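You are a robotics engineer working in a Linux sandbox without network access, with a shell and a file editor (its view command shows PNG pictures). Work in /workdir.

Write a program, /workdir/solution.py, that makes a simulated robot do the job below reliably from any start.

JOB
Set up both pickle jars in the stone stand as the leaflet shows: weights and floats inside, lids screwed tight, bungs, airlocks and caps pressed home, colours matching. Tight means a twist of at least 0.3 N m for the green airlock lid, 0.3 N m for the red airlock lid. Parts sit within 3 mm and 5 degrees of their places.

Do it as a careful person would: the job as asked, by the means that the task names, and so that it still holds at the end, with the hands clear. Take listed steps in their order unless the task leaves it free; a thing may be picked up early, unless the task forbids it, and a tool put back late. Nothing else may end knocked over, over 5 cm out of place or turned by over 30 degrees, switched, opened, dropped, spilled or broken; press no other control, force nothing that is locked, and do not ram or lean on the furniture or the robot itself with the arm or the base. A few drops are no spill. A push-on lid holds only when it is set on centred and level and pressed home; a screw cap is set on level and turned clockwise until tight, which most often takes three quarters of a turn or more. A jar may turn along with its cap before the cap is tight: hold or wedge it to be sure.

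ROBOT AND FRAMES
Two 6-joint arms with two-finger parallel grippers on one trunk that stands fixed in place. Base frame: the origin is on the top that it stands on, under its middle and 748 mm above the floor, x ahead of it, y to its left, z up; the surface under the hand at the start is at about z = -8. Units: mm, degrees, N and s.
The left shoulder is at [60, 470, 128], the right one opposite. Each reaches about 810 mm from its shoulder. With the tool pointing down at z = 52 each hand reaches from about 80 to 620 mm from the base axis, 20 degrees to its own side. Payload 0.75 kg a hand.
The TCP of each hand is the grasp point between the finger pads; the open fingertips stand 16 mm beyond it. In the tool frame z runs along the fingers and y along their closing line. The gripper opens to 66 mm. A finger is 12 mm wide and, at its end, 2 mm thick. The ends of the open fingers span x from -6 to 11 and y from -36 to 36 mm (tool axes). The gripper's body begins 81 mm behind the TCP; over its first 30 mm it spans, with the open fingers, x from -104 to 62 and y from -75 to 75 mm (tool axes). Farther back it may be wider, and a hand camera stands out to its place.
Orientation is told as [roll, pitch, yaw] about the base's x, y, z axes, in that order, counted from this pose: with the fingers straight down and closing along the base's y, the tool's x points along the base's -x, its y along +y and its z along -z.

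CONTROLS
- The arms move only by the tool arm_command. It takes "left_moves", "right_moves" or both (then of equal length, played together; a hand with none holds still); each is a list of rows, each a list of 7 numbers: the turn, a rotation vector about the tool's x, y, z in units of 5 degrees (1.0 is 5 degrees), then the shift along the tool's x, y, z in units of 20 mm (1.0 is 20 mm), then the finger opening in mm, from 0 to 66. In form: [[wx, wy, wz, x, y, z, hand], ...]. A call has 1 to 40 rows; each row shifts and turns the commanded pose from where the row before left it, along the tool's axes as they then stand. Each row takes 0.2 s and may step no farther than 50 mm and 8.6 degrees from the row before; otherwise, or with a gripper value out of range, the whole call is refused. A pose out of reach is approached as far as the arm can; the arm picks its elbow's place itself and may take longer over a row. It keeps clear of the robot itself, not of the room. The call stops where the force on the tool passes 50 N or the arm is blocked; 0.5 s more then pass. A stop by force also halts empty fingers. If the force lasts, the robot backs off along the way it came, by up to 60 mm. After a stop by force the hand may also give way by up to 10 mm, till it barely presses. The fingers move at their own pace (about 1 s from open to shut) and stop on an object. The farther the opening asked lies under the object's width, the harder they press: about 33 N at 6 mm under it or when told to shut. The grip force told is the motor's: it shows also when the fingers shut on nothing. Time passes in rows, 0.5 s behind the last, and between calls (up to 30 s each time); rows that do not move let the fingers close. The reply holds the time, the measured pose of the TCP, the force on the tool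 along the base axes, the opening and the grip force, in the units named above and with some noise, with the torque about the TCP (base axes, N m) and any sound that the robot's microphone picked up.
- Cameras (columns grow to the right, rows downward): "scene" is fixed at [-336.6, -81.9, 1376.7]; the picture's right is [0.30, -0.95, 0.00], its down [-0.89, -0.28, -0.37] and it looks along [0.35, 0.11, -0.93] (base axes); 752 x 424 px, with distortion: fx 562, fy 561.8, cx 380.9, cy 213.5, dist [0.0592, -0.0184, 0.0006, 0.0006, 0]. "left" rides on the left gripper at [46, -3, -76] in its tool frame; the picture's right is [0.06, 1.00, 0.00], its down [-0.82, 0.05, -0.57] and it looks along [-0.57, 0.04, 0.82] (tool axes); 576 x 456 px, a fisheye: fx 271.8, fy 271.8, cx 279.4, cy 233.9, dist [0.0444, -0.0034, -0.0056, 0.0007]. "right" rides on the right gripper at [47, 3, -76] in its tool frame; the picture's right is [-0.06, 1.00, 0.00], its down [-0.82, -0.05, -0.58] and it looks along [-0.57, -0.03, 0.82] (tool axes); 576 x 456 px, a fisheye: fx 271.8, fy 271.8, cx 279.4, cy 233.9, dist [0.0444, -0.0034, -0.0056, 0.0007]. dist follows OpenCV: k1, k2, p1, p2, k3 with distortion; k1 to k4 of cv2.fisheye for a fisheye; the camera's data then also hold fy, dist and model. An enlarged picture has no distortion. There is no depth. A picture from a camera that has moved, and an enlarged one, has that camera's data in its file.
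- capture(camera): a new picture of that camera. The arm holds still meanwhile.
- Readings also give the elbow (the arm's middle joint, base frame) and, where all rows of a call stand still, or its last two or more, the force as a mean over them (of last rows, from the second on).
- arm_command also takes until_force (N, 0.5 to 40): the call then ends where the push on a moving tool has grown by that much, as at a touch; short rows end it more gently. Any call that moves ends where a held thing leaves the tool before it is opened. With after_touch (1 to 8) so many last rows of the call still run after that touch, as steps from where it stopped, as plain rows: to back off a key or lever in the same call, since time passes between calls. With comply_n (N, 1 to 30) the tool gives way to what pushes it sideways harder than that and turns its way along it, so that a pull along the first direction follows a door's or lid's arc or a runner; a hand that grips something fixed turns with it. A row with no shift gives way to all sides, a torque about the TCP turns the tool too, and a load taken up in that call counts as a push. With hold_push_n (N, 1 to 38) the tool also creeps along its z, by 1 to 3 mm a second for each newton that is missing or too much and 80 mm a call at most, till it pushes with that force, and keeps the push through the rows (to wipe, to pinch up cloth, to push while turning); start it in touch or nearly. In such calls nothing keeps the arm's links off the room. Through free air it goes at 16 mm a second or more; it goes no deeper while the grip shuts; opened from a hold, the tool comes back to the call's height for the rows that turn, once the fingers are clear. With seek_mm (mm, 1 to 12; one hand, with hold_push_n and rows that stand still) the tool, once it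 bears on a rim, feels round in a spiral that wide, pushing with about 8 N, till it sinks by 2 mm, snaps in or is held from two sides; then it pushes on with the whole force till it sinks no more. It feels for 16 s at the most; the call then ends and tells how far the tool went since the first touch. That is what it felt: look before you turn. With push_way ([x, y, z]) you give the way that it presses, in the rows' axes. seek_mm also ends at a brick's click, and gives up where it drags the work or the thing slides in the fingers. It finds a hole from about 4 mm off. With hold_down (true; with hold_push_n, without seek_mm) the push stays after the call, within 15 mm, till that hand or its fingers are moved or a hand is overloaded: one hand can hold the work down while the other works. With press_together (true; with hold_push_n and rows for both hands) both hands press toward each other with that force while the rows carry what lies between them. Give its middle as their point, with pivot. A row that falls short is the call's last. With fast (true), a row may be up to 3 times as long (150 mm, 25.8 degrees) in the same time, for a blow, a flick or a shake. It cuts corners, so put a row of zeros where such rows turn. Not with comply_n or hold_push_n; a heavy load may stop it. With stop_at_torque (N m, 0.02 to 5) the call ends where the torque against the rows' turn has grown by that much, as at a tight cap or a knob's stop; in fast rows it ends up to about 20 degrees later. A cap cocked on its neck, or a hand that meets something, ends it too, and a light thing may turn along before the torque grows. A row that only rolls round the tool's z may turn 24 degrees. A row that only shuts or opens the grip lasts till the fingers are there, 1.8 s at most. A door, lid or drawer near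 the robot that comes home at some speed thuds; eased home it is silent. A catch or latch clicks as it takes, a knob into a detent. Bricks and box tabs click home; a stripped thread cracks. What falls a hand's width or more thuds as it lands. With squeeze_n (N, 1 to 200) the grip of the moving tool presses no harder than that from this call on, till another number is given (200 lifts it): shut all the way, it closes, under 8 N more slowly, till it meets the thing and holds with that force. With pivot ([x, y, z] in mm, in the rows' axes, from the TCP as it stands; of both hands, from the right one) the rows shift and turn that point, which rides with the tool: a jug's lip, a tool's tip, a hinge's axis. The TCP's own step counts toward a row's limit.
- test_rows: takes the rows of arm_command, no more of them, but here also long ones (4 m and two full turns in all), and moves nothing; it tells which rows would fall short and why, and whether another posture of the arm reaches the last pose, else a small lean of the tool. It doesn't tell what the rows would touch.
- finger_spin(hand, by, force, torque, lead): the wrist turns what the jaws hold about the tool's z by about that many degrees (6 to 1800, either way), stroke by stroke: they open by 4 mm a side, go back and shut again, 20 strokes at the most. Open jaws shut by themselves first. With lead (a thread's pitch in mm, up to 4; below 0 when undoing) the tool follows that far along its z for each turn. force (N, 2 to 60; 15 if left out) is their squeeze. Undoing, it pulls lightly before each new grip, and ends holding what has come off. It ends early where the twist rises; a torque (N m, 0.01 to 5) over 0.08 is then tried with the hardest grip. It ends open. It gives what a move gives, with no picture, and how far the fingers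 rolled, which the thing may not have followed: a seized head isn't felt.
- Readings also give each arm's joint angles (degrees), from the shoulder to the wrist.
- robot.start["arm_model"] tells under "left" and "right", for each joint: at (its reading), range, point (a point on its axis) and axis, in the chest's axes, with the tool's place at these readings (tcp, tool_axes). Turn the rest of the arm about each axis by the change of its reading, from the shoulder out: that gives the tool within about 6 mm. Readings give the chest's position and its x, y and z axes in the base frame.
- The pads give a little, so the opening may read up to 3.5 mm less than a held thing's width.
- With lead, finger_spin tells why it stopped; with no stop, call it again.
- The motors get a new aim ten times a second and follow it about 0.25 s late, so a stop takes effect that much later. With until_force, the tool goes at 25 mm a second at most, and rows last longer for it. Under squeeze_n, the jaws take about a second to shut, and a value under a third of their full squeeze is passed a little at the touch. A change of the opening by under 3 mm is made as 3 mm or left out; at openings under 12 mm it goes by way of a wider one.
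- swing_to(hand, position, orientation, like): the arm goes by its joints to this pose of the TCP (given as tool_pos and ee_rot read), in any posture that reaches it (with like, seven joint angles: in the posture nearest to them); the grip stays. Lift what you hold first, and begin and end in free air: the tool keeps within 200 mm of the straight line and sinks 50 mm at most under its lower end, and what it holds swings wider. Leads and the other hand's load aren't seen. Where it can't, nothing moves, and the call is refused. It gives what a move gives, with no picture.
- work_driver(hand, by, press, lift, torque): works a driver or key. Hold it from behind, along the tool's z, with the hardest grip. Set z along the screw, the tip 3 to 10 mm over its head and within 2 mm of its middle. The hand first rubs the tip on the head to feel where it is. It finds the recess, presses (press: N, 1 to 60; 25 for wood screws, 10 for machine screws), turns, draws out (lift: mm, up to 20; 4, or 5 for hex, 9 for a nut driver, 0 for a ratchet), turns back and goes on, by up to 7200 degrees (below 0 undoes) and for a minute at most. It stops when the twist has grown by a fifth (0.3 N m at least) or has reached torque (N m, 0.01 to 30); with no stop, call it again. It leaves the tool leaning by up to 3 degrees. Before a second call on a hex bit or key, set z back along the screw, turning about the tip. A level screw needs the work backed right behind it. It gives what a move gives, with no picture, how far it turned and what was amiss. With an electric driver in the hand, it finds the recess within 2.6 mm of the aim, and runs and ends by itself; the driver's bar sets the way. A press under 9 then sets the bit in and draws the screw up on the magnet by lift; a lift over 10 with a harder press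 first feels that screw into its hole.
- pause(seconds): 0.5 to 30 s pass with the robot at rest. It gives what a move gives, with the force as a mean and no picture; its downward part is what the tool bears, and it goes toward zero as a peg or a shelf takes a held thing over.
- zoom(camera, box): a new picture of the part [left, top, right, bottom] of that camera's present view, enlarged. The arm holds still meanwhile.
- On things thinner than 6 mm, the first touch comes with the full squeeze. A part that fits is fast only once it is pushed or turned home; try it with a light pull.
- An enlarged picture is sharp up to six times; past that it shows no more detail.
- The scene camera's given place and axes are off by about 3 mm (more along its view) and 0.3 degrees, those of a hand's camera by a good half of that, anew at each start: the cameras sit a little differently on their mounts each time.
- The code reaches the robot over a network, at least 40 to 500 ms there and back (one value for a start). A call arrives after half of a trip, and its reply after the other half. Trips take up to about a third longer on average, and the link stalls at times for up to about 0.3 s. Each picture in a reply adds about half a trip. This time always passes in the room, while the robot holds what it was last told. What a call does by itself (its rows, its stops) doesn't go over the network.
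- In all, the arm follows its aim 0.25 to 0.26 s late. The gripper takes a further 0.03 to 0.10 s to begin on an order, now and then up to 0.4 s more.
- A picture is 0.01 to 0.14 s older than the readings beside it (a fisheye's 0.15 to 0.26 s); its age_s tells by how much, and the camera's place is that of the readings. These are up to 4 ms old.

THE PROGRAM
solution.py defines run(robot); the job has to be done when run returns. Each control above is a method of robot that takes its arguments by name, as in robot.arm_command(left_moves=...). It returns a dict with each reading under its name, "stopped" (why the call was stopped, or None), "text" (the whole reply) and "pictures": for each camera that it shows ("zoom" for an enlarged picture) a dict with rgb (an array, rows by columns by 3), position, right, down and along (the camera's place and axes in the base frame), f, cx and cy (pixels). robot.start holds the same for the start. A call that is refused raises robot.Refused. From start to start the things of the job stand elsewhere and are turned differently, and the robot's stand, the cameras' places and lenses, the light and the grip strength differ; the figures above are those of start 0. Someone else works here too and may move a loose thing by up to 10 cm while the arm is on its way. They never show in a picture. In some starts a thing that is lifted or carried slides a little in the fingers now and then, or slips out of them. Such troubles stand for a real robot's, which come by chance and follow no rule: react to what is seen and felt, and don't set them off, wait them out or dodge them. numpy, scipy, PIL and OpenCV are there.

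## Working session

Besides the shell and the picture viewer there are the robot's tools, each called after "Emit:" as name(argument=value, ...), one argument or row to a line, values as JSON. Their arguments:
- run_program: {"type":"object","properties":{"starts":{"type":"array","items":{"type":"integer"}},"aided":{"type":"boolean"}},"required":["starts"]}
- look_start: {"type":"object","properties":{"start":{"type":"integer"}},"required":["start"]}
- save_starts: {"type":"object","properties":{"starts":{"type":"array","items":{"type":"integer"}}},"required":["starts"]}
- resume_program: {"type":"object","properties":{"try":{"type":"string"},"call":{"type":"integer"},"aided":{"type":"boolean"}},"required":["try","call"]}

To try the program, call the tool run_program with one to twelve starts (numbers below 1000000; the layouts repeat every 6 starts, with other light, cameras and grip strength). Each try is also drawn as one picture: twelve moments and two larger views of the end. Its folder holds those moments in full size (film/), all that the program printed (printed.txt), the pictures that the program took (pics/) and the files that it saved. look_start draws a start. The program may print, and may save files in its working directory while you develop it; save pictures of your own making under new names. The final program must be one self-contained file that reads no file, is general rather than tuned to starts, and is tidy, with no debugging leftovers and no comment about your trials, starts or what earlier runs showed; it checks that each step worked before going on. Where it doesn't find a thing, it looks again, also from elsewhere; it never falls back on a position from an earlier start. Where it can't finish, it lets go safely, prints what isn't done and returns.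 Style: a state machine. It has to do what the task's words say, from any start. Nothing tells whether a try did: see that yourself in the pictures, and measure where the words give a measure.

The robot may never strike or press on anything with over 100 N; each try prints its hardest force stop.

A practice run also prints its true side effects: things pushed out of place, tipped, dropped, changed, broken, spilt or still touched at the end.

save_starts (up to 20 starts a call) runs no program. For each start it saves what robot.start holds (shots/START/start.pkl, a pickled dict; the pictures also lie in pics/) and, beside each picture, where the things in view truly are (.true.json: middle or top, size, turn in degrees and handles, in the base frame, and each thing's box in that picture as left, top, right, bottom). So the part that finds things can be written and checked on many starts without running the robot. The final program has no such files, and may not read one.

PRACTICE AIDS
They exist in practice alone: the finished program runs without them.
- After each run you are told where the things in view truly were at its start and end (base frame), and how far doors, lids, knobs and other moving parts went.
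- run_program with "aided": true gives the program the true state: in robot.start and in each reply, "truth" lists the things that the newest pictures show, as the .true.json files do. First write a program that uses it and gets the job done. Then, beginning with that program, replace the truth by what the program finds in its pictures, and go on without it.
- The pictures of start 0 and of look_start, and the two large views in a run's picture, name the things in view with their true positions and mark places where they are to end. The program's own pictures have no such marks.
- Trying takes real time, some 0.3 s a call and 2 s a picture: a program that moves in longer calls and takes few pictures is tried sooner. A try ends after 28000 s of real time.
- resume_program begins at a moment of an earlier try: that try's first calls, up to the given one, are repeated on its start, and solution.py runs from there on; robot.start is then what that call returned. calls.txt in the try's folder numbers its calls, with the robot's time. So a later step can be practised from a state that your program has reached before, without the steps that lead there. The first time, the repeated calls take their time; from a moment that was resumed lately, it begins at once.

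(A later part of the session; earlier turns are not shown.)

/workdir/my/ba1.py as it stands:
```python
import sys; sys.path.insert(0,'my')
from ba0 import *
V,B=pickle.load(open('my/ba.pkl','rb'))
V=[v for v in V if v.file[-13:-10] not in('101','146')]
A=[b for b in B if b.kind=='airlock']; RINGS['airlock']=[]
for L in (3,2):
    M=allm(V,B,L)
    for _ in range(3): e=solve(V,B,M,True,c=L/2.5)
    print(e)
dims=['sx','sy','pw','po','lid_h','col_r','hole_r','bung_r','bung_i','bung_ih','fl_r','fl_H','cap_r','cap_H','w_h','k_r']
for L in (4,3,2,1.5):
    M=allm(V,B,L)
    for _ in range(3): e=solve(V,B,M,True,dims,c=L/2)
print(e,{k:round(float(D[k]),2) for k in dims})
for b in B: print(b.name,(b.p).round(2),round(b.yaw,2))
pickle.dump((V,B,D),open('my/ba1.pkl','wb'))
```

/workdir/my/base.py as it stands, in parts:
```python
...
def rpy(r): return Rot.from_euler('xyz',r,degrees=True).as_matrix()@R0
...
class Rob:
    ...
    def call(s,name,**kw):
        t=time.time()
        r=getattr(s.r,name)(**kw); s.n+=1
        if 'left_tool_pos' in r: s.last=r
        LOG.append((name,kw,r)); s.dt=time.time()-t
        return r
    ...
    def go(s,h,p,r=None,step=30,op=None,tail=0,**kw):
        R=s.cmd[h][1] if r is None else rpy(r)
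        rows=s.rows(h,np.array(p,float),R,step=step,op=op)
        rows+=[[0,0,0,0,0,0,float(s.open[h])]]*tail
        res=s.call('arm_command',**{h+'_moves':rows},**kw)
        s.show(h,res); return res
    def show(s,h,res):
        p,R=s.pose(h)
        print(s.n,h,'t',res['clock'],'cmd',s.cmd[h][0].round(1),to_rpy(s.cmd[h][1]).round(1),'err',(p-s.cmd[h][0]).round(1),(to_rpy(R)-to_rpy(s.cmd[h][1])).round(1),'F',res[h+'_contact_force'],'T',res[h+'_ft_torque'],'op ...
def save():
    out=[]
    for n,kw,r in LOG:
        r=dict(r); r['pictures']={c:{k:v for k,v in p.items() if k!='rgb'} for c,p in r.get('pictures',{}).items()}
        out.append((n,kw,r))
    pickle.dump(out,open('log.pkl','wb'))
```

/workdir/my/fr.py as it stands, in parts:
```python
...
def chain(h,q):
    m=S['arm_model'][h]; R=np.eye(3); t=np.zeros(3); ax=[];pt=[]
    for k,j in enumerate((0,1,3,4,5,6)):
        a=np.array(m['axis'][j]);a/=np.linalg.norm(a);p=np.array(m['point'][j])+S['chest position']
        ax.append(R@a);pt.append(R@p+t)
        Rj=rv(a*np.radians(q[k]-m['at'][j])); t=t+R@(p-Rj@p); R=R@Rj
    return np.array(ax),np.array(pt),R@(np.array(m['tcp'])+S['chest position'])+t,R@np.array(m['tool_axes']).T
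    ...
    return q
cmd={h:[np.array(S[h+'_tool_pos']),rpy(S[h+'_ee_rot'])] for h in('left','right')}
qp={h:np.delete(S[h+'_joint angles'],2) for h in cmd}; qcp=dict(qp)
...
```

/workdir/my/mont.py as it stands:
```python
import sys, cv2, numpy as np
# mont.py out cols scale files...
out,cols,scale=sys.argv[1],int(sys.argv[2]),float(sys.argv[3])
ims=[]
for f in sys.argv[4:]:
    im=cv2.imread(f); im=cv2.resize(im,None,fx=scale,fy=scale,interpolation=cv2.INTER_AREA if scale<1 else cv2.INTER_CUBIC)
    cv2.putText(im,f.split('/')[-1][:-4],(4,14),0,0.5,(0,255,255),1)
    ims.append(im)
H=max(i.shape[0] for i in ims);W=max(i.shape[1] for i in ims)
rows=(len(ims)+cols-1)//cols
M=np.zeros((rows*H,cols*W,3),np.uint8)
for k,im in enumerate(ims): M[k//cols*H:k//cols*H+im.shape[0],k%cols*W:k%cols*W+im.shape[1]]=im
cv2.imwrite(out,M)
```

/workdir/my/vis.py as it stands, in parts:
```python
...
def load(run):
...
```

```bash
cd /workdir; sed -i "s/cmd={h:\[np.array(S\[h+'_tool_pos'\]),rpy(S\[h+'_ee_rot'\])\]/cmd={h:[np.array(S[h+'_tool_pos']),rpy([0,0,0])]/" my/fr.py; python3 my/fr.py runs/004_start2 | cut -c1-95 | head -12; python3 my/fr.py runs/005_start2 | awk 'NR%3==0'| cut -c1-95; python3 - <<'E'
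import pickle
for i in range(12):
    s=pickle.load(open(f'/workdir/shots/{i}/start.pkl','rb')); print(s['left_ee_rot'],s['right_ee_rot'],s['left_tool_pos'],s['right_tool_pos'],s['chest position'])
E
```

```text
l dcmd [ 9.  -7.1  9.  -0.3 -4.6  9. ] lag [-0.16  1.34 -0.76  0.24  0.74 -0.11] ik-q 0.12
l dcmd [-0. -0.  0.  0.  0. -0.] lag [ 0.29  1.3  -0.71  0.16  0.79  0.23] ik-q 0.11
l dcmd [0. 0. 0. 0. 0. 0.] lag [ 0.29  1.3  -0.71  0.16  0.79  0.23] ik-q 0.11
l dcmd [ 9.  -4.2  9.  -0.3 -9.  -9. ] lag [ 0.08 -0.17 -0.45  0.03  0.53  0.57] ik-q 0.13
l dcmd [-0.5  0.1 -0.1  0.  -0.  -0.5] lag [ 0.5  -0.2  -0.37 -0.    0.57  0.49] ik-q 0.11
l dcmd [-0.5  0.1 -0.1  0.  -0.  -0.5] lag [ 0.49 -0.21 -0.3  -0.04  0.61  0.48] ik-q 0.1
l dcmd [-0.5  0.1 -0.1  0.  -0.  -0.5] lag [ 0.48 -0.34 -0.16 -0.04  0.6   0.38] ik-q 0.2
l dcmd [-0.5  0.1 -0.1  0.  -0.  -0.5] lag [ 0.52 -0.27 -0.09 -0.01  0.68  0.42] ik-q 0.17
l dcmd [ 0.5 -0.1  0.1 -0.   0.   0.5] lag [ 0.1  -0.13 -0.2  -0.01  0.65 -0.01] ik-q 0.18
l dcmd [ 0.5 -0.1  0.1 -0.   0.   0.5] lag [ 0.09  0.01 -0.33 -0.    0.63 -0.12] ik-q 0.14
l dcmd [ 0.5 -0.1  0.1 -0.   0.   0.5] lag [-0.08  0.14 -0.43 -0.    0.6  -0.18] ik-q 0.1
l dcmd [ 0.5 -0.1  0.1 -0.   0.   0.5] lag [-0.08  0.2  -0.42  0.    0.54 -0.18] ik-q 0.13
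l dcmd [ 9.   4.5 -1.3 -0.2 -3.1 -9. ] lag [-0.05 -0.5   0.08  0.01  0.92  0.15] ik-q 0.07
l dcmd [-7.8  9.  -9.   9.  -6.1  9. ] lag [ 0.62 -0.49  0.41 -0.35  0.53  0.26] ik-q 0.05
l dcmd [ 6.7  9.  -9.   3.3  0.4  3.7] lag [-0.01  0.04  0.06 -0.1   0.3  -0.03] ik-q 0.05
l dcmd [-4.9 -2.   3.4 -5.5 -9.   9. ] lag [ 0.1   1.75 -0.64  0.21  0.81 -0.28] ik-q 0.08
l dcmd [ 4.8 -9.   9.  -3.8 -9.   1. ] lag [-0.19  1.51 -0.86  0.26  1.04 -0.32] ik-q 0.12
l dcmd [ 9.  -5.7  5.8  5.2  3.9  9. ] lag [-0.15  1.34 -1.11 -0.41  0.72 -0.25] ik-q 0.09
l dcmd [-9.   5.7 -3.2  2.8 -2.8 -9. ] lag [-0.03 -0.69  0.27 -0.27  0.84 -0.13] ik-q 0.09
l dcmd [-4.9 -4.6  2.6  0.   2.  -4.9] lag [ 0.37  0.11 -0.58 -0.25  0.8   0.42] ik-q 0.12
l dcmd [ 5.2  9.  -9.  -0.  -8.5  5.3] lag [ 0.3  -0.37  0.41 -0.05  0.77  0.31] ik-q 0.25
l dcmd [-0.1 -9.   9.   0.   2.5 -0.1] lag [ 0.41  0.74 -0.24 -0.11  0.11  0.45] ik-q 0.14
l dcmd [-9.   6.2 -4.8  0.2 -1.6 -9. ] lag [ 0.37 -0.39  0.19 -0.21  0.9   0.5 ] ik-q 0.1
l dcmd [-8.7 -9.   9.   0.1  0.3 -8.7] lag [ 0.17  1.12 -0.38 -0.11  0.12  0.19] ik-q 0.19
r dcmd [ 9.  -9.   8.4  3.1  2.8  9. ] lag [ 0.03  1.43 -1.12 -0.59  0.47 -0.04] ik-q 0.08
r dcmd [-9.   3.2 -2.9 -3.5 -0.1 -9. ] lag [ 0.65  0.17  0.2  -0.31  0.48  0.5 ] ik-q 0.11
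r dcmd [ 9.  -6.5  8.3 -2.3 -0.3  9. ] lag [-0.01  1.98 -0.78 -0.37  0.52 -0.05] ik-q 0.05
r dcmd [ 0.8 -0.4  9.  -2.1 -9.  -8.2] lag [-0.14  0.76 -0.61 -0.32  0.92  0.15] ik-q 0.1
r dcmd [-9.   6.  -7.1 -8.5 -0.2 -9. ] lag [ 0.36 -0.09  0.39 -0.11  0.82  0.32] ik-q 0.14
r dcmd [ 9.  -7.7  6.6  2.1 -5.7 -9. ] lag [ 0.29  1.19 -0.48 -0.58  0.91  0.64] ik-q 0.14
r dcmd [-9.   9.  -6.8  6.3 -6.3  9. ] lag [ 0.49 -0.46  0.04 -0.53  0.99  0.05] ik-q 0.08
r dcmd [ 9.   9.  -6.6 -0.2 -8.2  9. ] lag [ 0.33 -0.59  0.53 -0.24  1.02  0.5 ] ik-q 0.12
r dcmd [ 3.5 -9.   9.   0.   2.5  3.4] lag [-0.32  0.9  -0.64 -0.28  0.82 -0.24] ik-q 0.12
r dcmd [-9.   8.5 -9.   0.1  9.  -9. ] lag [ 0.37 -0.14  0.46 -0.41  0.22  0.35] ik-q 0.06
r dcmd [-9.  -9.   7.6  0.1  2.7 -9. ] lag [ 0.51  0.8  -0.79 -0.49  0.66  0.47] ik-q 0.07
r dcmd [-9.  -9.  -6.   0.4  9.   9. ] lag [ 0.89  1.17  0.03 -0.3   0.29  0.23] ik-q 0.06
[0.0, 0.6, 0.0] [-0.9, 0.5, 0.0] [407.4, 413.2, 266.8] [289.9, -7.9, 211.1] [0.1, 0.1, 128.2]
[0.7, 0.4, 0.0] [-0.6, 0.5, 0.0] [331.4, 125.5, 217.3] [325.6, -140.7, 264.5] [-0.1, -0.0, 128.2]
[0.2, 0.6, -0.1] [-0.2, 0.6, 0.0] [296.3, 350.1, 321.7] [395.0, -470.2, 204.1] [-0.3, 0.0, 127.9]
[0.6, 0.6, -0.1] [-0.8, 0.6, 0.0] [375.0, 184.6, 215.3] [346.2, -73.0, 214.2] [-0.1, -0.0, 128.2]
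[0.5, 0.3, 0.1] [-0.5, 0.5, 0.1] [321.7, 148.2, 249.0] [327.5, -136.5, 217.2] [-0.0, -0.1, 128.1]
[0.4, 0.5, 0.0] [-0.2, 0.7, 0.3] [346.9, 278.2, 282.0] [395.2, -470.0, 203.6] [-0.0, -0.3, 128.0]
[0.3, 0.4, 0.0] [-0.8, 0.5, 0.0] [306.3, 285.2, 292.0] [348.6, -63.7, 211.6] [-0.2, -0.2, 128.0]
[0.6, 0.3, 0.0] [-0.7, 0.4, 0.0] [311.2, 170.2, 274.7] [341.6, -94.0, 238.8] [0.1, 0.0, 128.0]
[0.1, 0.6, -0.1] [-0.8, 0.4, 0.0] [341.5, 367.6, 311.0] [289.7, -14.0, 213.7] [0.0, -0.1, 128.1]
[0.6, 0.5, -0.1] [-0.7, 0.6, 0.1] [316.7, 159.0, 289.1] [344.2, -85.1, 214.5] [-0.0, 0.0, 128.0]
[0.6, 0.5, -0.1] [-0.6, 0.6, 0.0] [331.2, 126.6, 259.2] [330.6, -127.9, 217.0] [0.0, -0.1, 128.0]
[0.2, 0.5, -0.1] [-0.9, 0.4, 0.0] [395.2, 359.7, 268.8] [289.5, -14.3, 213.6] [-0.1, 0.0, 128.1]
```

```bash
cd /workdir; cat >> my/fr.py <<'E'
        ax,pt,t,Rt=chain(h,qm); J=np.vstack([np.cross(ax,t-pt).T/1000,ax.T])
        tau=J.T@np.r_[r[h+'_contact_force'],r[h+'_ft_torque']]
        globals().setdefault('Z',[]).append((h,qm-qc,tau))
import matplotlib
E
sed -i '$ d' my/fr.py; cat >> my/fr.py <<'E'
for h in ('left','right'):
    L=np.array([z[1] for z in Z if z[0]==h]);T=np.array([z[2] for z in Z if z[0]==h])
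    for j in range(6):
        a=np.polyfit(np.radians(L[:,j]),T[:,j],1); print('K',h,j+1,a.round(2),'corr',np.corrcoef(L[:,j],T[:,j])[0,1].round(2),'tau range',T[:,j].min().round(2),T[:,j].max().round(2))
E
python3 my/fr.py runs/005_start2 | grep ^K
```

```text
K left 1 [15.37 -0.02] corr 0.33 tau range -0.25 0.52
K left 2 [-22.69   0.19] corr -0.51 tau range -1.38 1.28
K left 3 [237.49   0.7 ] corr 0.92 tau range -3.43 3.19
K left 4 [8.32 0.01] corr 0.2 tau range -0.27 0.19
K left 5 [-54.98   0.43] corr -0.2 tau range -2.27 1.9
K left 6 [ 1.42 -0.  ] corr 0.34 tau range -0.04 0.05
K right 1 [15.7 -0.1] corr 0.5 tau range -0.36 0.46
K right 2 [-14.39   0.34] corr -0.38 tau range -1.04 1.56
K right 3 [242.39   1.29] corr 0.83 tau range -2.82 3.53
K right 4 [13.48  0.09] corr 0.21 tau range -0.46 0.4
K right 5 [52.17 -0.73] corr 0.14 tau range -2.0 2.29
K right 6 [ 0.86 -0.  ] corr 0.2 tau range -0.06 0.07
```

```bash
cd /workdir; cat > my/e3.py <<'E'
def run(robot):
    b=Rob(robot); h='left'
    for k in b.cmd: b.cmd[k]=(b.cmd[k][0],rpy([0,0,0]))
    Z=lambda n,op=None:[[0,0,0,0,0,0,float(b.open[h] if op is None else op)]]*n
    def C(**kw):
        r=b.call('arm_command',**kw); b.show(h,r)
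        print('      ',[l for l in r['text'].split('\n') if not l.startswith(('right','chest','left_tool','left_ee','left_contact','left_ft','left_op','left_grasp','left_elb','clock','left joints'))]); return r
    b.go(h,[255,350,200],[0,0,-90])
    for op in (66,50,35,20,0):
        b.go(h,[255,350,200],op=op,tail=4)
        b.call('capture',camera=h); b.call('zoom',camera=h,box=[170,100,400,330])
    b.go(h,[255,70,200]); b.go(h,[255,70,40],tail=2)
    print('until force')
    rows=b.rows(h,np.array([255,70,-10.]),b.cmd[h][1],step=3)
    C(left_moves=rows,until_force=5)
    C(left_moves=Z(3))
    print('plain pushes')
    for i in range(4): C(left_moves=[[0,0,0,0,0,.2,0.]]+Z(2))
    for i in range(4): C(left_moves=[[0,0,0,0,0,-.2,0.]]+Z(2))
    C(left_moves=[[0,0,0,0,0,-.5,0.]]+Z(2))
    print('hold push')
    C(left_moves=Z(10),hold_push_n=10)
    C(left_moves=Z(3))
    C(left_moves=Z(15),hold_push_n=30,hold_down=True)
    b.call('capture',camera=h)
    r=b.call('pause',seconds=1); b.show(h,r)
    C(left_moves=[[0,0,0,0,0,-.5,0.]]+Z(2))
    C(left_moves=[[0,0,0,0,0,-.5,0.]]+Z(2))
    C(left_moves=Z(15),hold_push_n=30)
    C(left_moves=Z(3))
    C(left_moves=[[0,0,0,0,0,-.5,0.]]+Z(2))
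    print('seek')
    C(left_moves=Z(5),hold_push_n=15,seek_mm=4)
    C(left_moves=Z(3))
    C(left_moves=[[0,0,0,0,0,-.5,0.]]+Z(2))
    C(left_moves=[[0,0,0,0,0,-1,0.]]*8)
    save()
E
cat my/base.py my/e3.py > solution.py
```

```text
(no output)
```

Emit:
run_program(
  starts=[2,8],
)

```text
start 2: the program ran to its end; ended at 65 s after 43 calls; force stops 0; side effects: none; picture: runs/006_start2/film.png
truly, at the start (base frame, mm): jar stand middle [164.0, 13.0, 10.0], turned -69.0 degrees; green tomato jar middle [236.0, 210.0, 69.0], turned -91.0 degrees; pickle weight middle [243.0, 320.0, 16.0], turned -91.0 degrees; airlock float middle [47.0, 270.0, 20.0], turned -91.0 degrees; red pepper jar middle [211.0, -168.0, 69.0], turned -94.0 degrees; pickle weight middle [208.0, -278.0, 16.0], turned -94.0 degrees; airlock float middle [17.0, -211.0, 20.0], turned -94.0 degrees; green airlock lid middle [141.0, 211.0, 14.0], turned -91.0 degrees; green bung middle [61.0, 207.0, 14.0], turned -91.0 degrees; green airlock middle [153.0, 326.0, 42.0], turned -91.0 degrees; green airlock cap middle [63.0, 333.0, 9.0], turned -91.0 degrees; red airlock lid middle [117.0, -160.0, 14.0], turned -94.0 degrees; red bung middle [37.0, -149.0, 14.0], turned -94.0 degrees; red airlock middle [118.0, -276.0, 42.0], turned -94.0 degrees; red airlock cap middle [27.0, -275.0, 9.0], turned -94.0 degrees; checked towel middle [288.0, -589.0, 15.0], its own corners [[260.0, -579.0, -6.0], [386.0, -541.0, -6.0], [389.0, -631.0, -6.0], [138.0, -678.0, -6.0]], 23% lying open
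truly, at the end (base frame, mm): jar stand middle [164.0, 13.0, 10.0], turned -69.0 degrees; green tomato jar middle [236.0, 210.0, 69.0], turned -91.0 degrees; pickle weight middle [243.0, 320.0, 16.0], turned -91.0 degrees; airlock float middle [47.0, 270.0, 20.0], turned -91.0 degrees; red pepper jar middle [211.0, -168.0, 69.0], turned -94.0 degrees; pickle weight middle [208.0, -278.0, 16.0], turned -94.0 degrees; airlock float middle [17.0, -211.0, 20.0], turned -94.0 degrees; green airlock lid middle [141.0, 211.0, 14.0], turned -91.0 degrees; green bung middle [61.0, 207.0, 14.0], turned -91.0 degrees; green airlock middle [153.0, 326.0, 42.0], turned -91.0 degrees; green airlock cap middle [63.0, 333.0, 9.0], turned -91.0 degrees; red airlock lid middle [117.0, -160.0, 14.0], turned -94.0 degrees; red bung middle [37.0, -149.0, 14.0], turned -94.0 degrees; red airlock middle [118.0, -276.0, 42.0], turned -94.0 degrees; red airlock cap middle [27.0, -275.0, 9.0], turned -94.0 degrees; pickling leaflet middle [412.0, 0.0, 126.0], turned -99.0 degrees
55.  70. -10.] [  0.   0. -90.] err [-0.5 -3.1 19.6] [ 0.3 -1.   0.1] F [-1.7, 4.2, 17.0] T [0.33, 0.14, 0.05] op 0.0 25.6 stop None [] 1.1s
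       ['left_mean force: [-2.65, 5.93, 17.85]', 'left_joint angles: [64.2, 27.0, 0.0, 94.9, 0.2, 57.0, -25.9]']
36 left t 43.0 cmd [255.  70. -10.] [  0.   0. -90.] err [-1.8 -0.7 19.8] [-0.  -0.3  0.1] F [-2.5, 6.1, 0.1] T [-0.19, -0.09, 0.02] op 0.0 25.7 stop None [] 1.0s
       ['left_mean force: [-2.75, 5.29, 0.58]', 'left_joint angles: [64.2, 27.0, 0.0, 94.9, 0.2, 57.8, -25.9]']
37 left t 46.5 cmd [255.  70. -10.] [  0.   0. -90.] err [-1.9 -0.9 19.7] [ 0.1 -0.7  0.1] F [-6.4, 13.0, 33.1] T [0.82, 0.33, 0.04] op 0.0 26.2 stop None [] 3.3s
       ['left_mean force: [-6.35, 13.04, 29.19]', 'left_joint angles: [64.2, 26.9, 0.0, 95.2, 0.2, 57.3, -25.8]']
38 left t 47.7 cmd [255.  70. -10.] [  0.   0. -90.] err [-1.9 -0.9 19.7] [ 0.1 -0.7  0.1] F [-5.7, 12.2, 32.5] T [0.86, 0.28, 0.06] op 0.0 26.1 stop None [] 1.5s
       ['left_mean force: [-6.29, 12.79, 32.51]', 'left_joint angles: [64.2, 26.9, 0.0, 95.2, 0.2, 57.3, -25.8]']
39 left t 48.8 cmd [255.  70. -10.] [  0.   0. -90.] err [-1.8 -0.9 19.7] [ 0.1 -0.7  0.1] F [-1.4, 4.5, 15.6] T [0.39, 0.18, 0.02] op 0.0 26.1 stop None [] 1.0s
       ['left_mean force: [-2.42, 6.3, 16.89]', 'left_joint angles: [64.2, 26.9, 0.0, 95.2, 0.2, 57.3, -25.8]']
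seek
40 left t 61.0 cmd [255.  70. -10.] [  0.   0. -90.] err [-10.3   3.5  20.2] [ 0.9 -2.  -0. ] F [6.3, -14.0, 9.6] T [0.14, -0.02, -0.01] op 0.0 26.3 stop None [] 11.1s
       ['left_mean force: [0.19, 0.02, 10.79]', 'left_joint angles: [65.0, 24.8, 0.0, 98.7, 0.0, 54.4, -25.1]', 'the left tool went since the first touch: [-8.5, 4.5, 0.2]']
41 left t 62.1 cmd [255.  70. -10.] [  0.   0. -90.] err [-10.3   3.5  20.1] [ 0.9 -2.  -0. ] F [6.6, -13.9, 10.2] T [0.18, 0.0, -0.06] op 0.0 26.0 stop None [] 1.6s
       ['left_mean force: [6.33, -13.59, 9.9]', 'left_joint angles: [65.0, 24.8, 0.0, 98.7, 0.0, 54.4, -25.1]']
42 left t 63.2 cmd [255.  70. -10.] [  0.   0. -90.] err [-12.6   8.7  19.9] [ 0.2 -0.6  0. ] F [3.9, -7.3, 3.2] T [-0.2, -0.17, -0.02] op 0.0 25.4 stop None [] 1.1s
       ['left_mean force: [3.56, -8.39, 2.66]', 'left_joint angles: [65.0, 24.7, 0.0, 98.9, 0.1, 55.7, -25.1]']
43 left t 65.4 cmd [255.  70. -10.] [  0.   0. -90.] err [-14.5  15.  166.2] [-0.8  1.6  0.1] F [-0.5, 0.4, -4.5] T [-0.16, -0.12, -0.05] op 0.0 25.8 stop None [] 1.8s
       ['left_joint angles: [64.9, 15.0, 0.0, 83.9, 0.0, 82.9, -25.1]']

start 8: the program ran to its end; ended at 85 s after 43 calls; force stops 1, the hardest at 51 N; side effects: none; picture: runs/006_start8/film.png
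truly, at the start (base frame, mm): jar stand middle [164.0, 13.0, 10.0], turned -69.0 degrees; green tomato jar middle [236.0, 210.0, 69.0], turned -91.0 degrees; pickle weight middle [242.0, 320.0, 16.0], turned -91.0 degrees; airlock float middle [47.0, 270.0, 20.0], turned -91.0 degrees; red pepper jar middle [211.0, -168.0, 69.0], turned -94.0 degrees; pickle weight middle [208.0, -278.0, 16.0], turned -94.0 degrees; airlock float middle [17.0, -211.0, 20.0], turned -94.0 degrees; green airlock lid middle [141.0, 211.0, 14.0], turned -91.0 degrees; green bung middle [61.0, 207.0, 14.0], turned -91.0 degrees; green airlock middle [153.0, 326.0, 42.0], turned -91.0 degrees; green airlock cap middle [63.0, 333.0, 9.0], turned -91.0 degrees; red airlock lid middle [117.0, -160.0, 14.0], turned -94.0 degrees; red bung middle [37.0, -149.0, 14.0], turned -94.0 degrees; red airlock middle [118.0, -276.0, 42.0], turned -94.0 degrees; red airlock cap middle [28.0, -275.0, 9.0], turned -94.0 degrees; pickling leaflet middle [412.0, 0.0, 126.0], turned -99.0 degrees
truly, at the end (base frame, mm): jar stand middle [164.0, 13.0, 10.0], turned -69.0 degrees; green tomato jar middle [228.0, 219.0, 69.0], turned -89.0 degrees; pickle weight middle [242.0, 320.0, 16.0], turned -91.0 degrees; airlock float middle [47.0, 271.0, 20.0], turned -91.0 degrees; red pepper jar middle [211.0, -168.0, 69.0], turned -94.0 degrees; pickle weight middle [208.0, -278.0, 16.0], turned -94.0 degrees; airlock float middle [17.0, -211.0, 20.0], turned -94.0 degrees; green airlock lid middle [141.0, 211.0, 14.0], turned -91.0 degrees; green bung middle [61.0, 207.0, 14.0], turned -91.0 degrees; green airlock middle [152.0, 326.0, 42.0], turned -91.0 degrees; green airlock cap middle [62.0, 333.0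, 9.0], turned -91.0 degrees; red airlock lid middle [117.0, -160.0, 14.0], turned -94.0 degrees; red bung middle [37.0, -149.0, 14.0], turned -94.0 degrees; red airlock middle [118.0, -276.0, 42.0], turned -94.0 degrees; red airlock cap middle [28.0, -275.0, 9.0], turned -94.0 degrees; pickling leaflet middle [412.0, 0.0, 126.0], turned -99.0 degrees
 67.5 46.4] [ 1.9 -1.7  6.7] F [1.5, -0.3, 0.4] T [-0.15, -0.09, -0.02] op 0.0 0.1 stop None [] 2.8s
       ['left_mean force: [0.91, -1.51, 0.43]', 'left_joint angles: [57.1, 15.8, 0.0, 107.5, -1.2, 54.3, -25.5]', 'stops so far: 1, the hardest at 51 N']
37 left t 59.2 cmd [255.  70. -10.] [  0.   0. -90.] err [27.7 61.4 47.1] [ 2.8 -3.7  6.6] F [1.2, -2.7, 32.8] T [2.03, 0.93, 0.11] op 0.0 0.1 stop None [] 9.3s
       ['left_mean force: [1.16, -2.6, 29.23]', 'left_joint angles: [57.1, 15.7, 0.0, 107.5, -1.2, 52.3, -25.5]', 'stops so far: 1, the hardest at 51 N']
38 left t 60.8 cmd [255.  70. -10.] [  0.   0. -90.] err [27.7 61.4 47.1] [ 2.8 -3.7  6.6] F [1.3, -3.3, 33.0] T [2.06, 0.97, 0.11] op 0.0 0.0 stop None [] 3.4s
       ['left_mean force: [1.53, -3.46, 33.14]', 'left_joint angles: [57.1, 15.7, 0.0, 107.5, -1.2, 52.3, -25.5]', 'stops so far: 1, the hardest at 51 N']
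39 left t 62.3 cmd [255.  70. -10.] [  0.   0. -90.] err [26.2 63.8 46.8] [ 2.5 -2.9  6.7] F [0.5, -0.1, 11.3] T [0.32, 0.11, 0.02] op 0.0 0.2 stop None [] 3.6s
       ['left_mean force: [-0.11, -0.26, 12.43]', 'left_joint angles: [57.1, 15.8, 0.0, 107.5, -1.2, 53.1, -25.5]', 'stops so far: 1, the hardest at 51 N']
seek
40 left t 79.4 cmd [255.  70. -10.] [  0.   0. -90.] err [23.9 65.7 45.5] [ 2.1 -2.   7.2] F [7.4, -5.3, 12.3] T [0.72, 0.7, -0.08] op 0.0 0.1 stop None [] 40.1s
       ['left_mean force: [-0.64, 1.21, 11.26]', 'left_joint angles: [57.3, 15.9, 0.0, 107.4, -1.3, 54.0, -24.7]', 'the left tool went since the first touch: [-2.5, 1.6, -1.0]', 'stops so far: 1, the hardest at 51 N']
41 left t 81.0 cmd [255.  70. -10.] [  0.   0. -90.] err [23.8 65.8 45.5] [ 2.1 -2.   7.2] F [6.6, -5.3, 13.3] T [0.72, 0.56, -0.12] op 0.0 0.2 stop None [] 3.7s
       ['left_mean force: [6.54, -5.13, 13.05]', 'left_joint angles: [57.3, 15.9, 0.0, 107.5, -1.3, 54.0, -24.7]', 'stops so far: 1, the hardest at 51 N']
42 left t 82.5 cmd [255.  70. -10.] [  0.   0. -90.] err [20.5 68.7 45.3] [ 1.5 -1.   7.4] F [2.9, -4.6, -2.7] T [-0.17, -0.16, -0.07] op 0.0 0.1 stop None [] 2.4s
       ['left_mean force: [2.87, -3.96, -1.03]', 'left_joint angles: [57.4, 15.9, 0.0, 107.5, -1.1, 55.1, -24.5]', 'stops so far: 1, the hardest at 51 N']
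43 left t 85.0 cmd [255.  70. -10.] [  0.   0. -90.] err [ 14.8  73.  196.7] [1.  0.2 7.6] F [-0.3, -0.6, -5.3] T [-0.11, -0.16, 0.01] op 0.0 0.0 stop None [] 2.7s
       ['left_joint angles: [57.8, 5.8, 0.0, 90.7, -1.0, 83.3, -24.5]', 'stops so far: 1, the hardest at 51 N']
```

```bash
cd /workdir; ls -la --time-style=full-iso runs/006*/{solution.py,log.pkl} runs/007*/{solution.py,log.pkl}; d=$(ls -d runs/* | tail -2 | head -1); tail -n +7 $d/printed.txt | sed 's/cmd \[[^]]*\] \[[^]]*\]//' | cut -c1-420
```

```text
-rw-r--r-- 1 agent agent 78541 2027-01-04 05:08:15.887776373 +0000 runs/006_start2/log.pkl
-rw-r--r-- 1 agent agent  3937 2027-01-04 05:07:01.520839636 +0000 runs/006_start2/solution.py
-rw-r--r-- 1 agent agent 81138 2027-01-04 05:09:50.265988288 +0000 runs/006_start8/log.pkl
-rw-r--r-- 1 agent agent  3937 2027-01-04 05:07:03.094834442 +0000 runs/006_start8/solution.py
17 left t 14.9  err [-3.   3.   0.7] [-0.4  0.5 -0. ] F [-3.1, 9.6, -4.5] T [-0.12, -0.04, -0.02] op 0.0 25.7 stop None [] 1.9s
18 left t 17.1  err [-1.7 -0.3  3.6] [-0.2  0.1  0.1] F [0.5, -2.5, 2.8] T [0.18, 0.12, 0.05] op 0.0 25.7 stop None [] 1.8s
until force
19 left t 20.4  err [-1.5 -0.7 19.6] [-0.2  0.1  0.1] F [-1.8, 4.3, 2.3] T [-0.18, -0.06, 0.05] op 0.0 25.6 stop stopped in row 14 (left hand): the force on the tool changed by as much as was asked; the commanded pose now lies on the row's line, as far along as the tool got [] 2.8s
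       ['left_joint angles: [64.2, 27.3, 0.0, 94.5, 0.2, 58.4, -25.9]', "stopped in row 14 (left hand): the force on the tool changed by as much as was asked; the commanded pose now lies on the row's line, as far along as the tool got"]
20 left t 21.6  err [-1.5 -0.7 19.7] [-0.2  0.1  0.1] F [-2.6, 4.8, 1.3] T [-0.16, -0.05, 0.01] op 0.0 25.8 stop None [] 1.6s
       ['left_mean force: [-1.1, 4.17, 2.0]', 'left_joint angles: [64.2, 27.3, 0.0, 94.5, 0.2, 58.4, -25.9]']
plain pushes
21 left t 22.7  err [-1.5 -0.7 19.7] [-0.2  0.1  0.1] F [-1.1, 3.6, 3.8] T [0.17, 0.07, 0.02] op 0.0 26.1 stop None [] 1.0s
       ['left_mean force: [-1.24, 3.58, 4.43]', 'left_joint angles: [64.2, 27.3, 0.0, 94.5, 0.2, 58.4, -25.9]']
22 left t 23.9  err [-1.4 -0.9 19.7] [-0.2  0.   0.1] F [-1.8, 4.6, 11.7] T [0.43, 0.16, 0.01] op 0.0 25.6 stop None [] 1.0s
       ['left_mean force: [-2.06, 4.47, 11.42]', 'left_joint angles: [64.2, 27.3, 0.0, 94.5, 0.2, 58.4, -25.9]']
23 left t 25.0  err [-1.4 -1.1 19.7] [-0.2 -0.1  0.1] F [-3.5, 6.0, 19.4] T [0.63, 0.18, 0.0] op 0.0 25.6 stop None [] 1.0s
       ['left_mean force: [-3.24, 5.01, 19.32]', 'left_joint angles: [64.2, 27.3, 0.0, 94.5, 0.2, 58.3, -25.9]']
24 left t 26.1  err [-1.5 -1.  19.7] [ 0.  -0.4  0.1] F [-3.0, 8.1, 23.9] T [0.7, 0.23, 0.05] op 0.0 25.5 stop None [] 1.1s
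       ['left_mean force: [-3.88, 7.08, 24.26]', 'left_joint angles: [64.2, 27.1, 0.0, 94.8, 0.2, 57.8, -25.9]']
25 left t 27.3  err [-1.4 -1.  19.7] [-0.  -0.3  0.1] F [-4.1, 10.3, 19.7] T [0.25, 0.04, 0.05] op 0.0 26.0 stop None [] 1.6s
       ['left_mean force: [-5.26, 10.53, 20.08]', 'left_joint angles: [64.2, 27.1, 0.0, 94.8, 0.2, 57.8, -25.9]']
26 left t 28.4  err [-1.4 -1.  19.7] [-0.  -0.3  0.1] F [-2.5, 6.2, 13.7] T [0.19, 0.08, 0.02] op 0.0 25.8 stop None [] 1.0s
       ['left_mean force: [-2.65, 7.04, 13.97]', 'left_joint angles: [64.2, 27.1, 0.0, 94.8, 0.2, 57.8, -25.9]']
27 left t 29.6  err [-1.4 -1.  19.7] [-0.  -0.3  0.1] F [-2.3, 5.9, 4.2] T [-0.14, -0.06, 0.01] op 0.0 25.4 stop None [] 1.1s
       ['left_mean force: [-2.03, 5.65, 4.65]', 'left_joint angles: [64.2, 27.1, 0.0, 94.8, 0.2, 57.9, -25.9]']
28 left t 30.7  err [-2.4  0.7 19.7] [-0.3  0.2  0.1] F [-2.8, 6.0, -0.5] T [-0.19, -0.1, -0.03] op 0.0 25.8 stop None [] 1.0s
       ['left_mean force: [-2.91, 6.41, -0.51]', 'left_joint angles: [64.2, 27.1, 0.0, 94.8, 0.2, 58.4, -25.9]']
29 left t 31.9  err [-3.3  2.8 21.6] [-0.7  1.1  0.1] F [-1.3, 3.0, -3.3] T [-0.17, -0.12, -0.01] op 0.0 26.2 stop None [] 0.9s
       ['left_mean force: [-1.44, 3.66, -3.29]', 'left_joint angles: [64.2, 27.1, 0.0, 94.3, 0.2, 59.9, -25.9]']
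hold push
30 left t 34.4  err [-0.3 -3.1 19.5] [ 0.1 -0.7  0.1] F [-0.1, -0.3, 12.1] T [0.06, -0.01, 0.05] op 0.0 26.2 stop None [] 2.8s
       ['left_mean force: [-0.58, 1.05, 9.54]', 'left_joint angles: [64.2, 27.3, 0.0, 94.5, 0.2, 57.6, -25.9]']
31 left t 35.5  err [-0.3 -3.1 19.5] [ 0.1 -0.7  0.1] F [0.4, -0.8, 12.0] T [0.25, 0.1, 0.0] op 0.0 25.5 stop None [] 0.9s
       ['left_mean force: [0.05, -0.71, 12.04]', 'left_joint angles: [64.2, 27.2, 0.0, 94.5, 0.2, 57.6, -25.9]']
32 left t 39.1  err [-0.5 -3.1 19.6] [ 0.3 -1.   0.1] F [-5.3, 8.8, 32.8] T [0.81, 0.23, 0.02] op 0.0 26.1 stop None [] 3.5s
       ['left_mean force: [-4.48, 8.7, 30.58]', 'left_still pressing with: 30', 'left_joint angles: [64.2, 27.0, 0.0, 94.9, 0.2, 57.0, -25.9]']
34 left t 40.7  err [-0.5 -3.1 19.6] [ 0.3 -1.   0.1] F [-5.2, 8.9, 33.5] T [0.78, 0.31, 0.05] op 0.0 25.6 stop None [] 1.4s
35 left t 41.9  err [-0.5 -3.1 19.6] [ 0.3 -1.   0.1] F [-1.7, 4.2, 17.0] T [0.33, 0.14, 0.05] op 0.0 25.6 stop None [] 1.1s
       ['left_mean force: [-2.65, 5.93, 17.85]', 'left_joint angles: [64.2, 27.0, 0.0, 94.9, 0.2, 57.0, -25.9]']
36 left t 43.0  err [-1.8 -0.7 19.8] [-0.  -0.3  0.1] F [-2.5, 6.1, 0.1] T [-0.19, -0.09, 0.02] op 0.0 25.7 stop None [] 1.0s
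       ['left_mean force: [-2.75, 5.29, 0.58]', 'left_joint angles: [64.2, 27.0, 0.0, 94.9, 0.2, 57.8, -25.9]']
37 left t 46.5  err [-1.9 -0.9 19.7] [ 0.1 -0.7  0.1] F [-6.4, 13.0, 33.1] T [0.82, 0.33, 0.04] op 0.0 26.2 stop None [] 3.3s
       ['left_mean force: [-6.35, 13.04, 29.19]', 'left_joint angles: [64.2, 26.9, 0.0, 95.2, 0.2, 57.3, -25.8]']
38 left t 47.7  err [-1.9 -0.9 19.7] [ 0.1 -0.7  0.1] F [-5.7, 12.2, 32.5] T [0.86, 0.28, 0.06] op 0.0 26.1 stop None [] 1.5s
       ['left_mean force: [-6.29, 12.79, 32.51]', 'left_joint angles: [64.2, 26.9, 0.0, 95.2, 0.2, 57.3, -25.8]']
39 left t 48.8  err [-1.8 -0.9 19.7] [ 0.1 -0.7  0.1] F [-1.4, 4.5, 15.6] T [0.39, 0.18, 0.02] op 0.0 26.1 stop None [] 1.0s
       ['left_mean force: [-2.42, 6.3, 16.89]', 'left_joint angles: [64.2, 26.9, 0.0, 95.2, 0.2, 57.3, -25.8]']
seek
40 left t 61.0  err [-10.3   3.5  20.2] [ 0.9 -2.  -0. ] F [6.3, -14.0, 9.6] T [0.14, -0.02, -0.01] op 0.0 26.3 stop None [] 11.1s
       ['left_mean force: [0.19, 0.02, 10.79]', 'left_joint angles: [65.0, 24.8, 0.0, 98.7, 0.0, 54.4, -25.1]', 'the left tool went since the first touch: [-8.5, 4.5, 0.2]']
41 left t 62.1  err [-10.3   3.5  20.1] [ 0.9 -2.  -0. ] F [6.6, -13.9, 10.2] T [0.18, 0.0, -0.06] op 0.0 26.0 stop None [] 1.6s
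       ['left_mean force: [6.33, -13.59, 9.9]', 'left_joint angles: [65.0, 24.8, 0.0, 98.7, 0.0, 54.4, -25.1]']
42 left t 63.2  err [-12.6   8.7  19.9] [ 0.2 -0.6  0. ] F [3.9, -7.3, 3.2] T [-0.2, -0.17, -0.02] op 0.0 25.4 stop None [] 1.1s
       ['left_mean force: [3.56, -8.39, 2.66]', 'left_joint angles: [65.0, 24.7, 0.0, 98.9, 0.1, 55.7, -25.1]']
43 left t 65.4  err [-14.5  15.  166.2] [-0.8  1.6  0.1] F [-0.5, 0.4, -4.5] T [-0.16, -0.12, -0.05] op 0.0 25.8 stop None [] 1.8s
       ['left_joint angles: [64.9, 15.0, 0.0, 83.9, 0.0, 82.9, -25.1]']ls: cannot access 'runs/007*/solution.py': No such file or directory
ls: cannot access 'runs/007*/log.pkl': No such file or directory
```

```bash
cd /workdir; sed -n 6,12p runs/006_start8/printed.txt | cut -c1-520; python3 my/mont.py my/m.png 2 1 runs/006_start8/film/0[2-5]*.png
```

```text
14 left t 18.5 cmd [255. 350. 200.] [  0.   0. -90.] err [ 0.5 -0.2  0.9] [-0.8  0.4 -0. ] F [4.1, -2.4, 0.7] T [0.04, -0.07, -0.03] op 0.0 26.0 stop None [] 2.0s
17 left t 22.3 cmd [255.  70. 200.] [  0.   0. -90.] err [20.6 70.8 11.1] [0.9 0.8 7.4] F [3.3, -1.7, 5.3] T [-0.81, -0.31, -0.01] op 0.0 0.0 stop stopped in row 10 (left hand): the force on the tool passed its limit at 51 N (the readings are from after the stop) (hand on the other arm); the commanded pose is now the measured one [] 2.5s
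18 left t 24.8 cmd [255.  70.  40.] [  0.   0. -90.] err [21.7 71.3 21.2] [ 1.4 -0.7  6.7] F [2.2, -2.8, 6.6] T [0.47, 0.33, 0.02] op 0.0 0.1 stop None [] 2.9s
until force
19 left t 26.3 cmd [255.  70. -10.] [  0.   0. -90.] err [22.6 69.2 69.9] [ 1.6 -1.4  6.7] F [0.6, -3.3, 0.2] T [0.07, -0.03, 0.01] op 0.0 0.1 stop stopped in row 3 (left hand): the force on the tool changed by as much as was asked; the commanded pose now lies on the row's line, as far along as the tool got [] 4.2s
       ['left_joint angles: [57.1, 13.4, 0.0, 105.9, -1.0, 58.7, -25.8]', 'stops so far: 1, the hardest at 51 N', "stopped in row 3 (left hand): the force on the tool changed by as much as was asked; the commanded pose now lies on the row's line, as far along as the tool got"]
20 left t 27.8 cmd [255.  70. -10.] [  0.   0. -90.] err [22.5 69.2 69.9] [ 1.6 -1.4  6.7] F [1.0, -2.0, -0.6] T [0.05, -0.05, -0.06] op 0.0 0.1 stop None [] 3.4s
```

View /workdir/my/m.png

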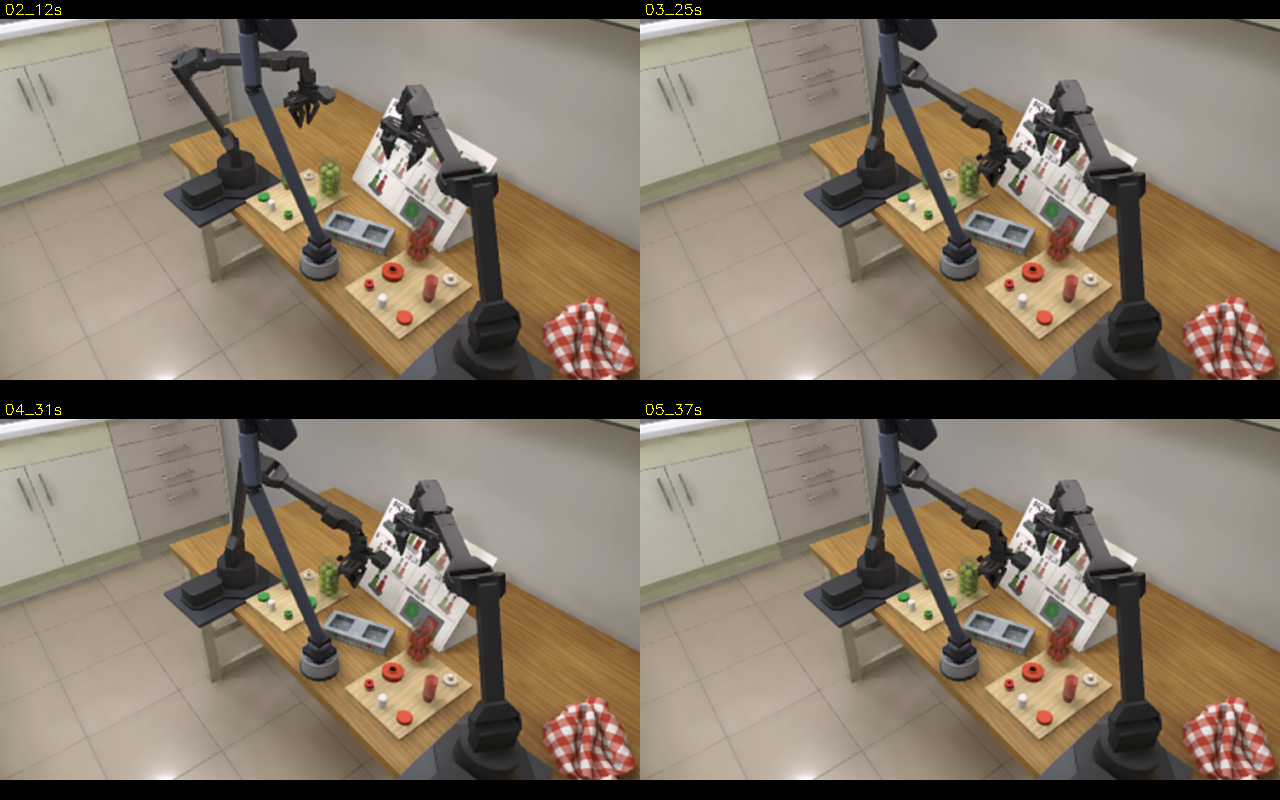

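```bash
cd /workdir
d=runs/006_start2/pics; ls $d | grep png | tr '\n' ' '; python3 my/mont.py my/m.png 3 1 $(ls $d/*zoom.png) $(ls $d/*left.png | sed -n 5p)
```

```text
000_left.png 000_right.png 000_scene.png 003_left.png 004_zoom.png 007_left.png 008_zoom.png 010_left.png 011_zoom.png 013_left.png 014_zoom.png 017_left.png 018_zoom.png 039_left.png 
```

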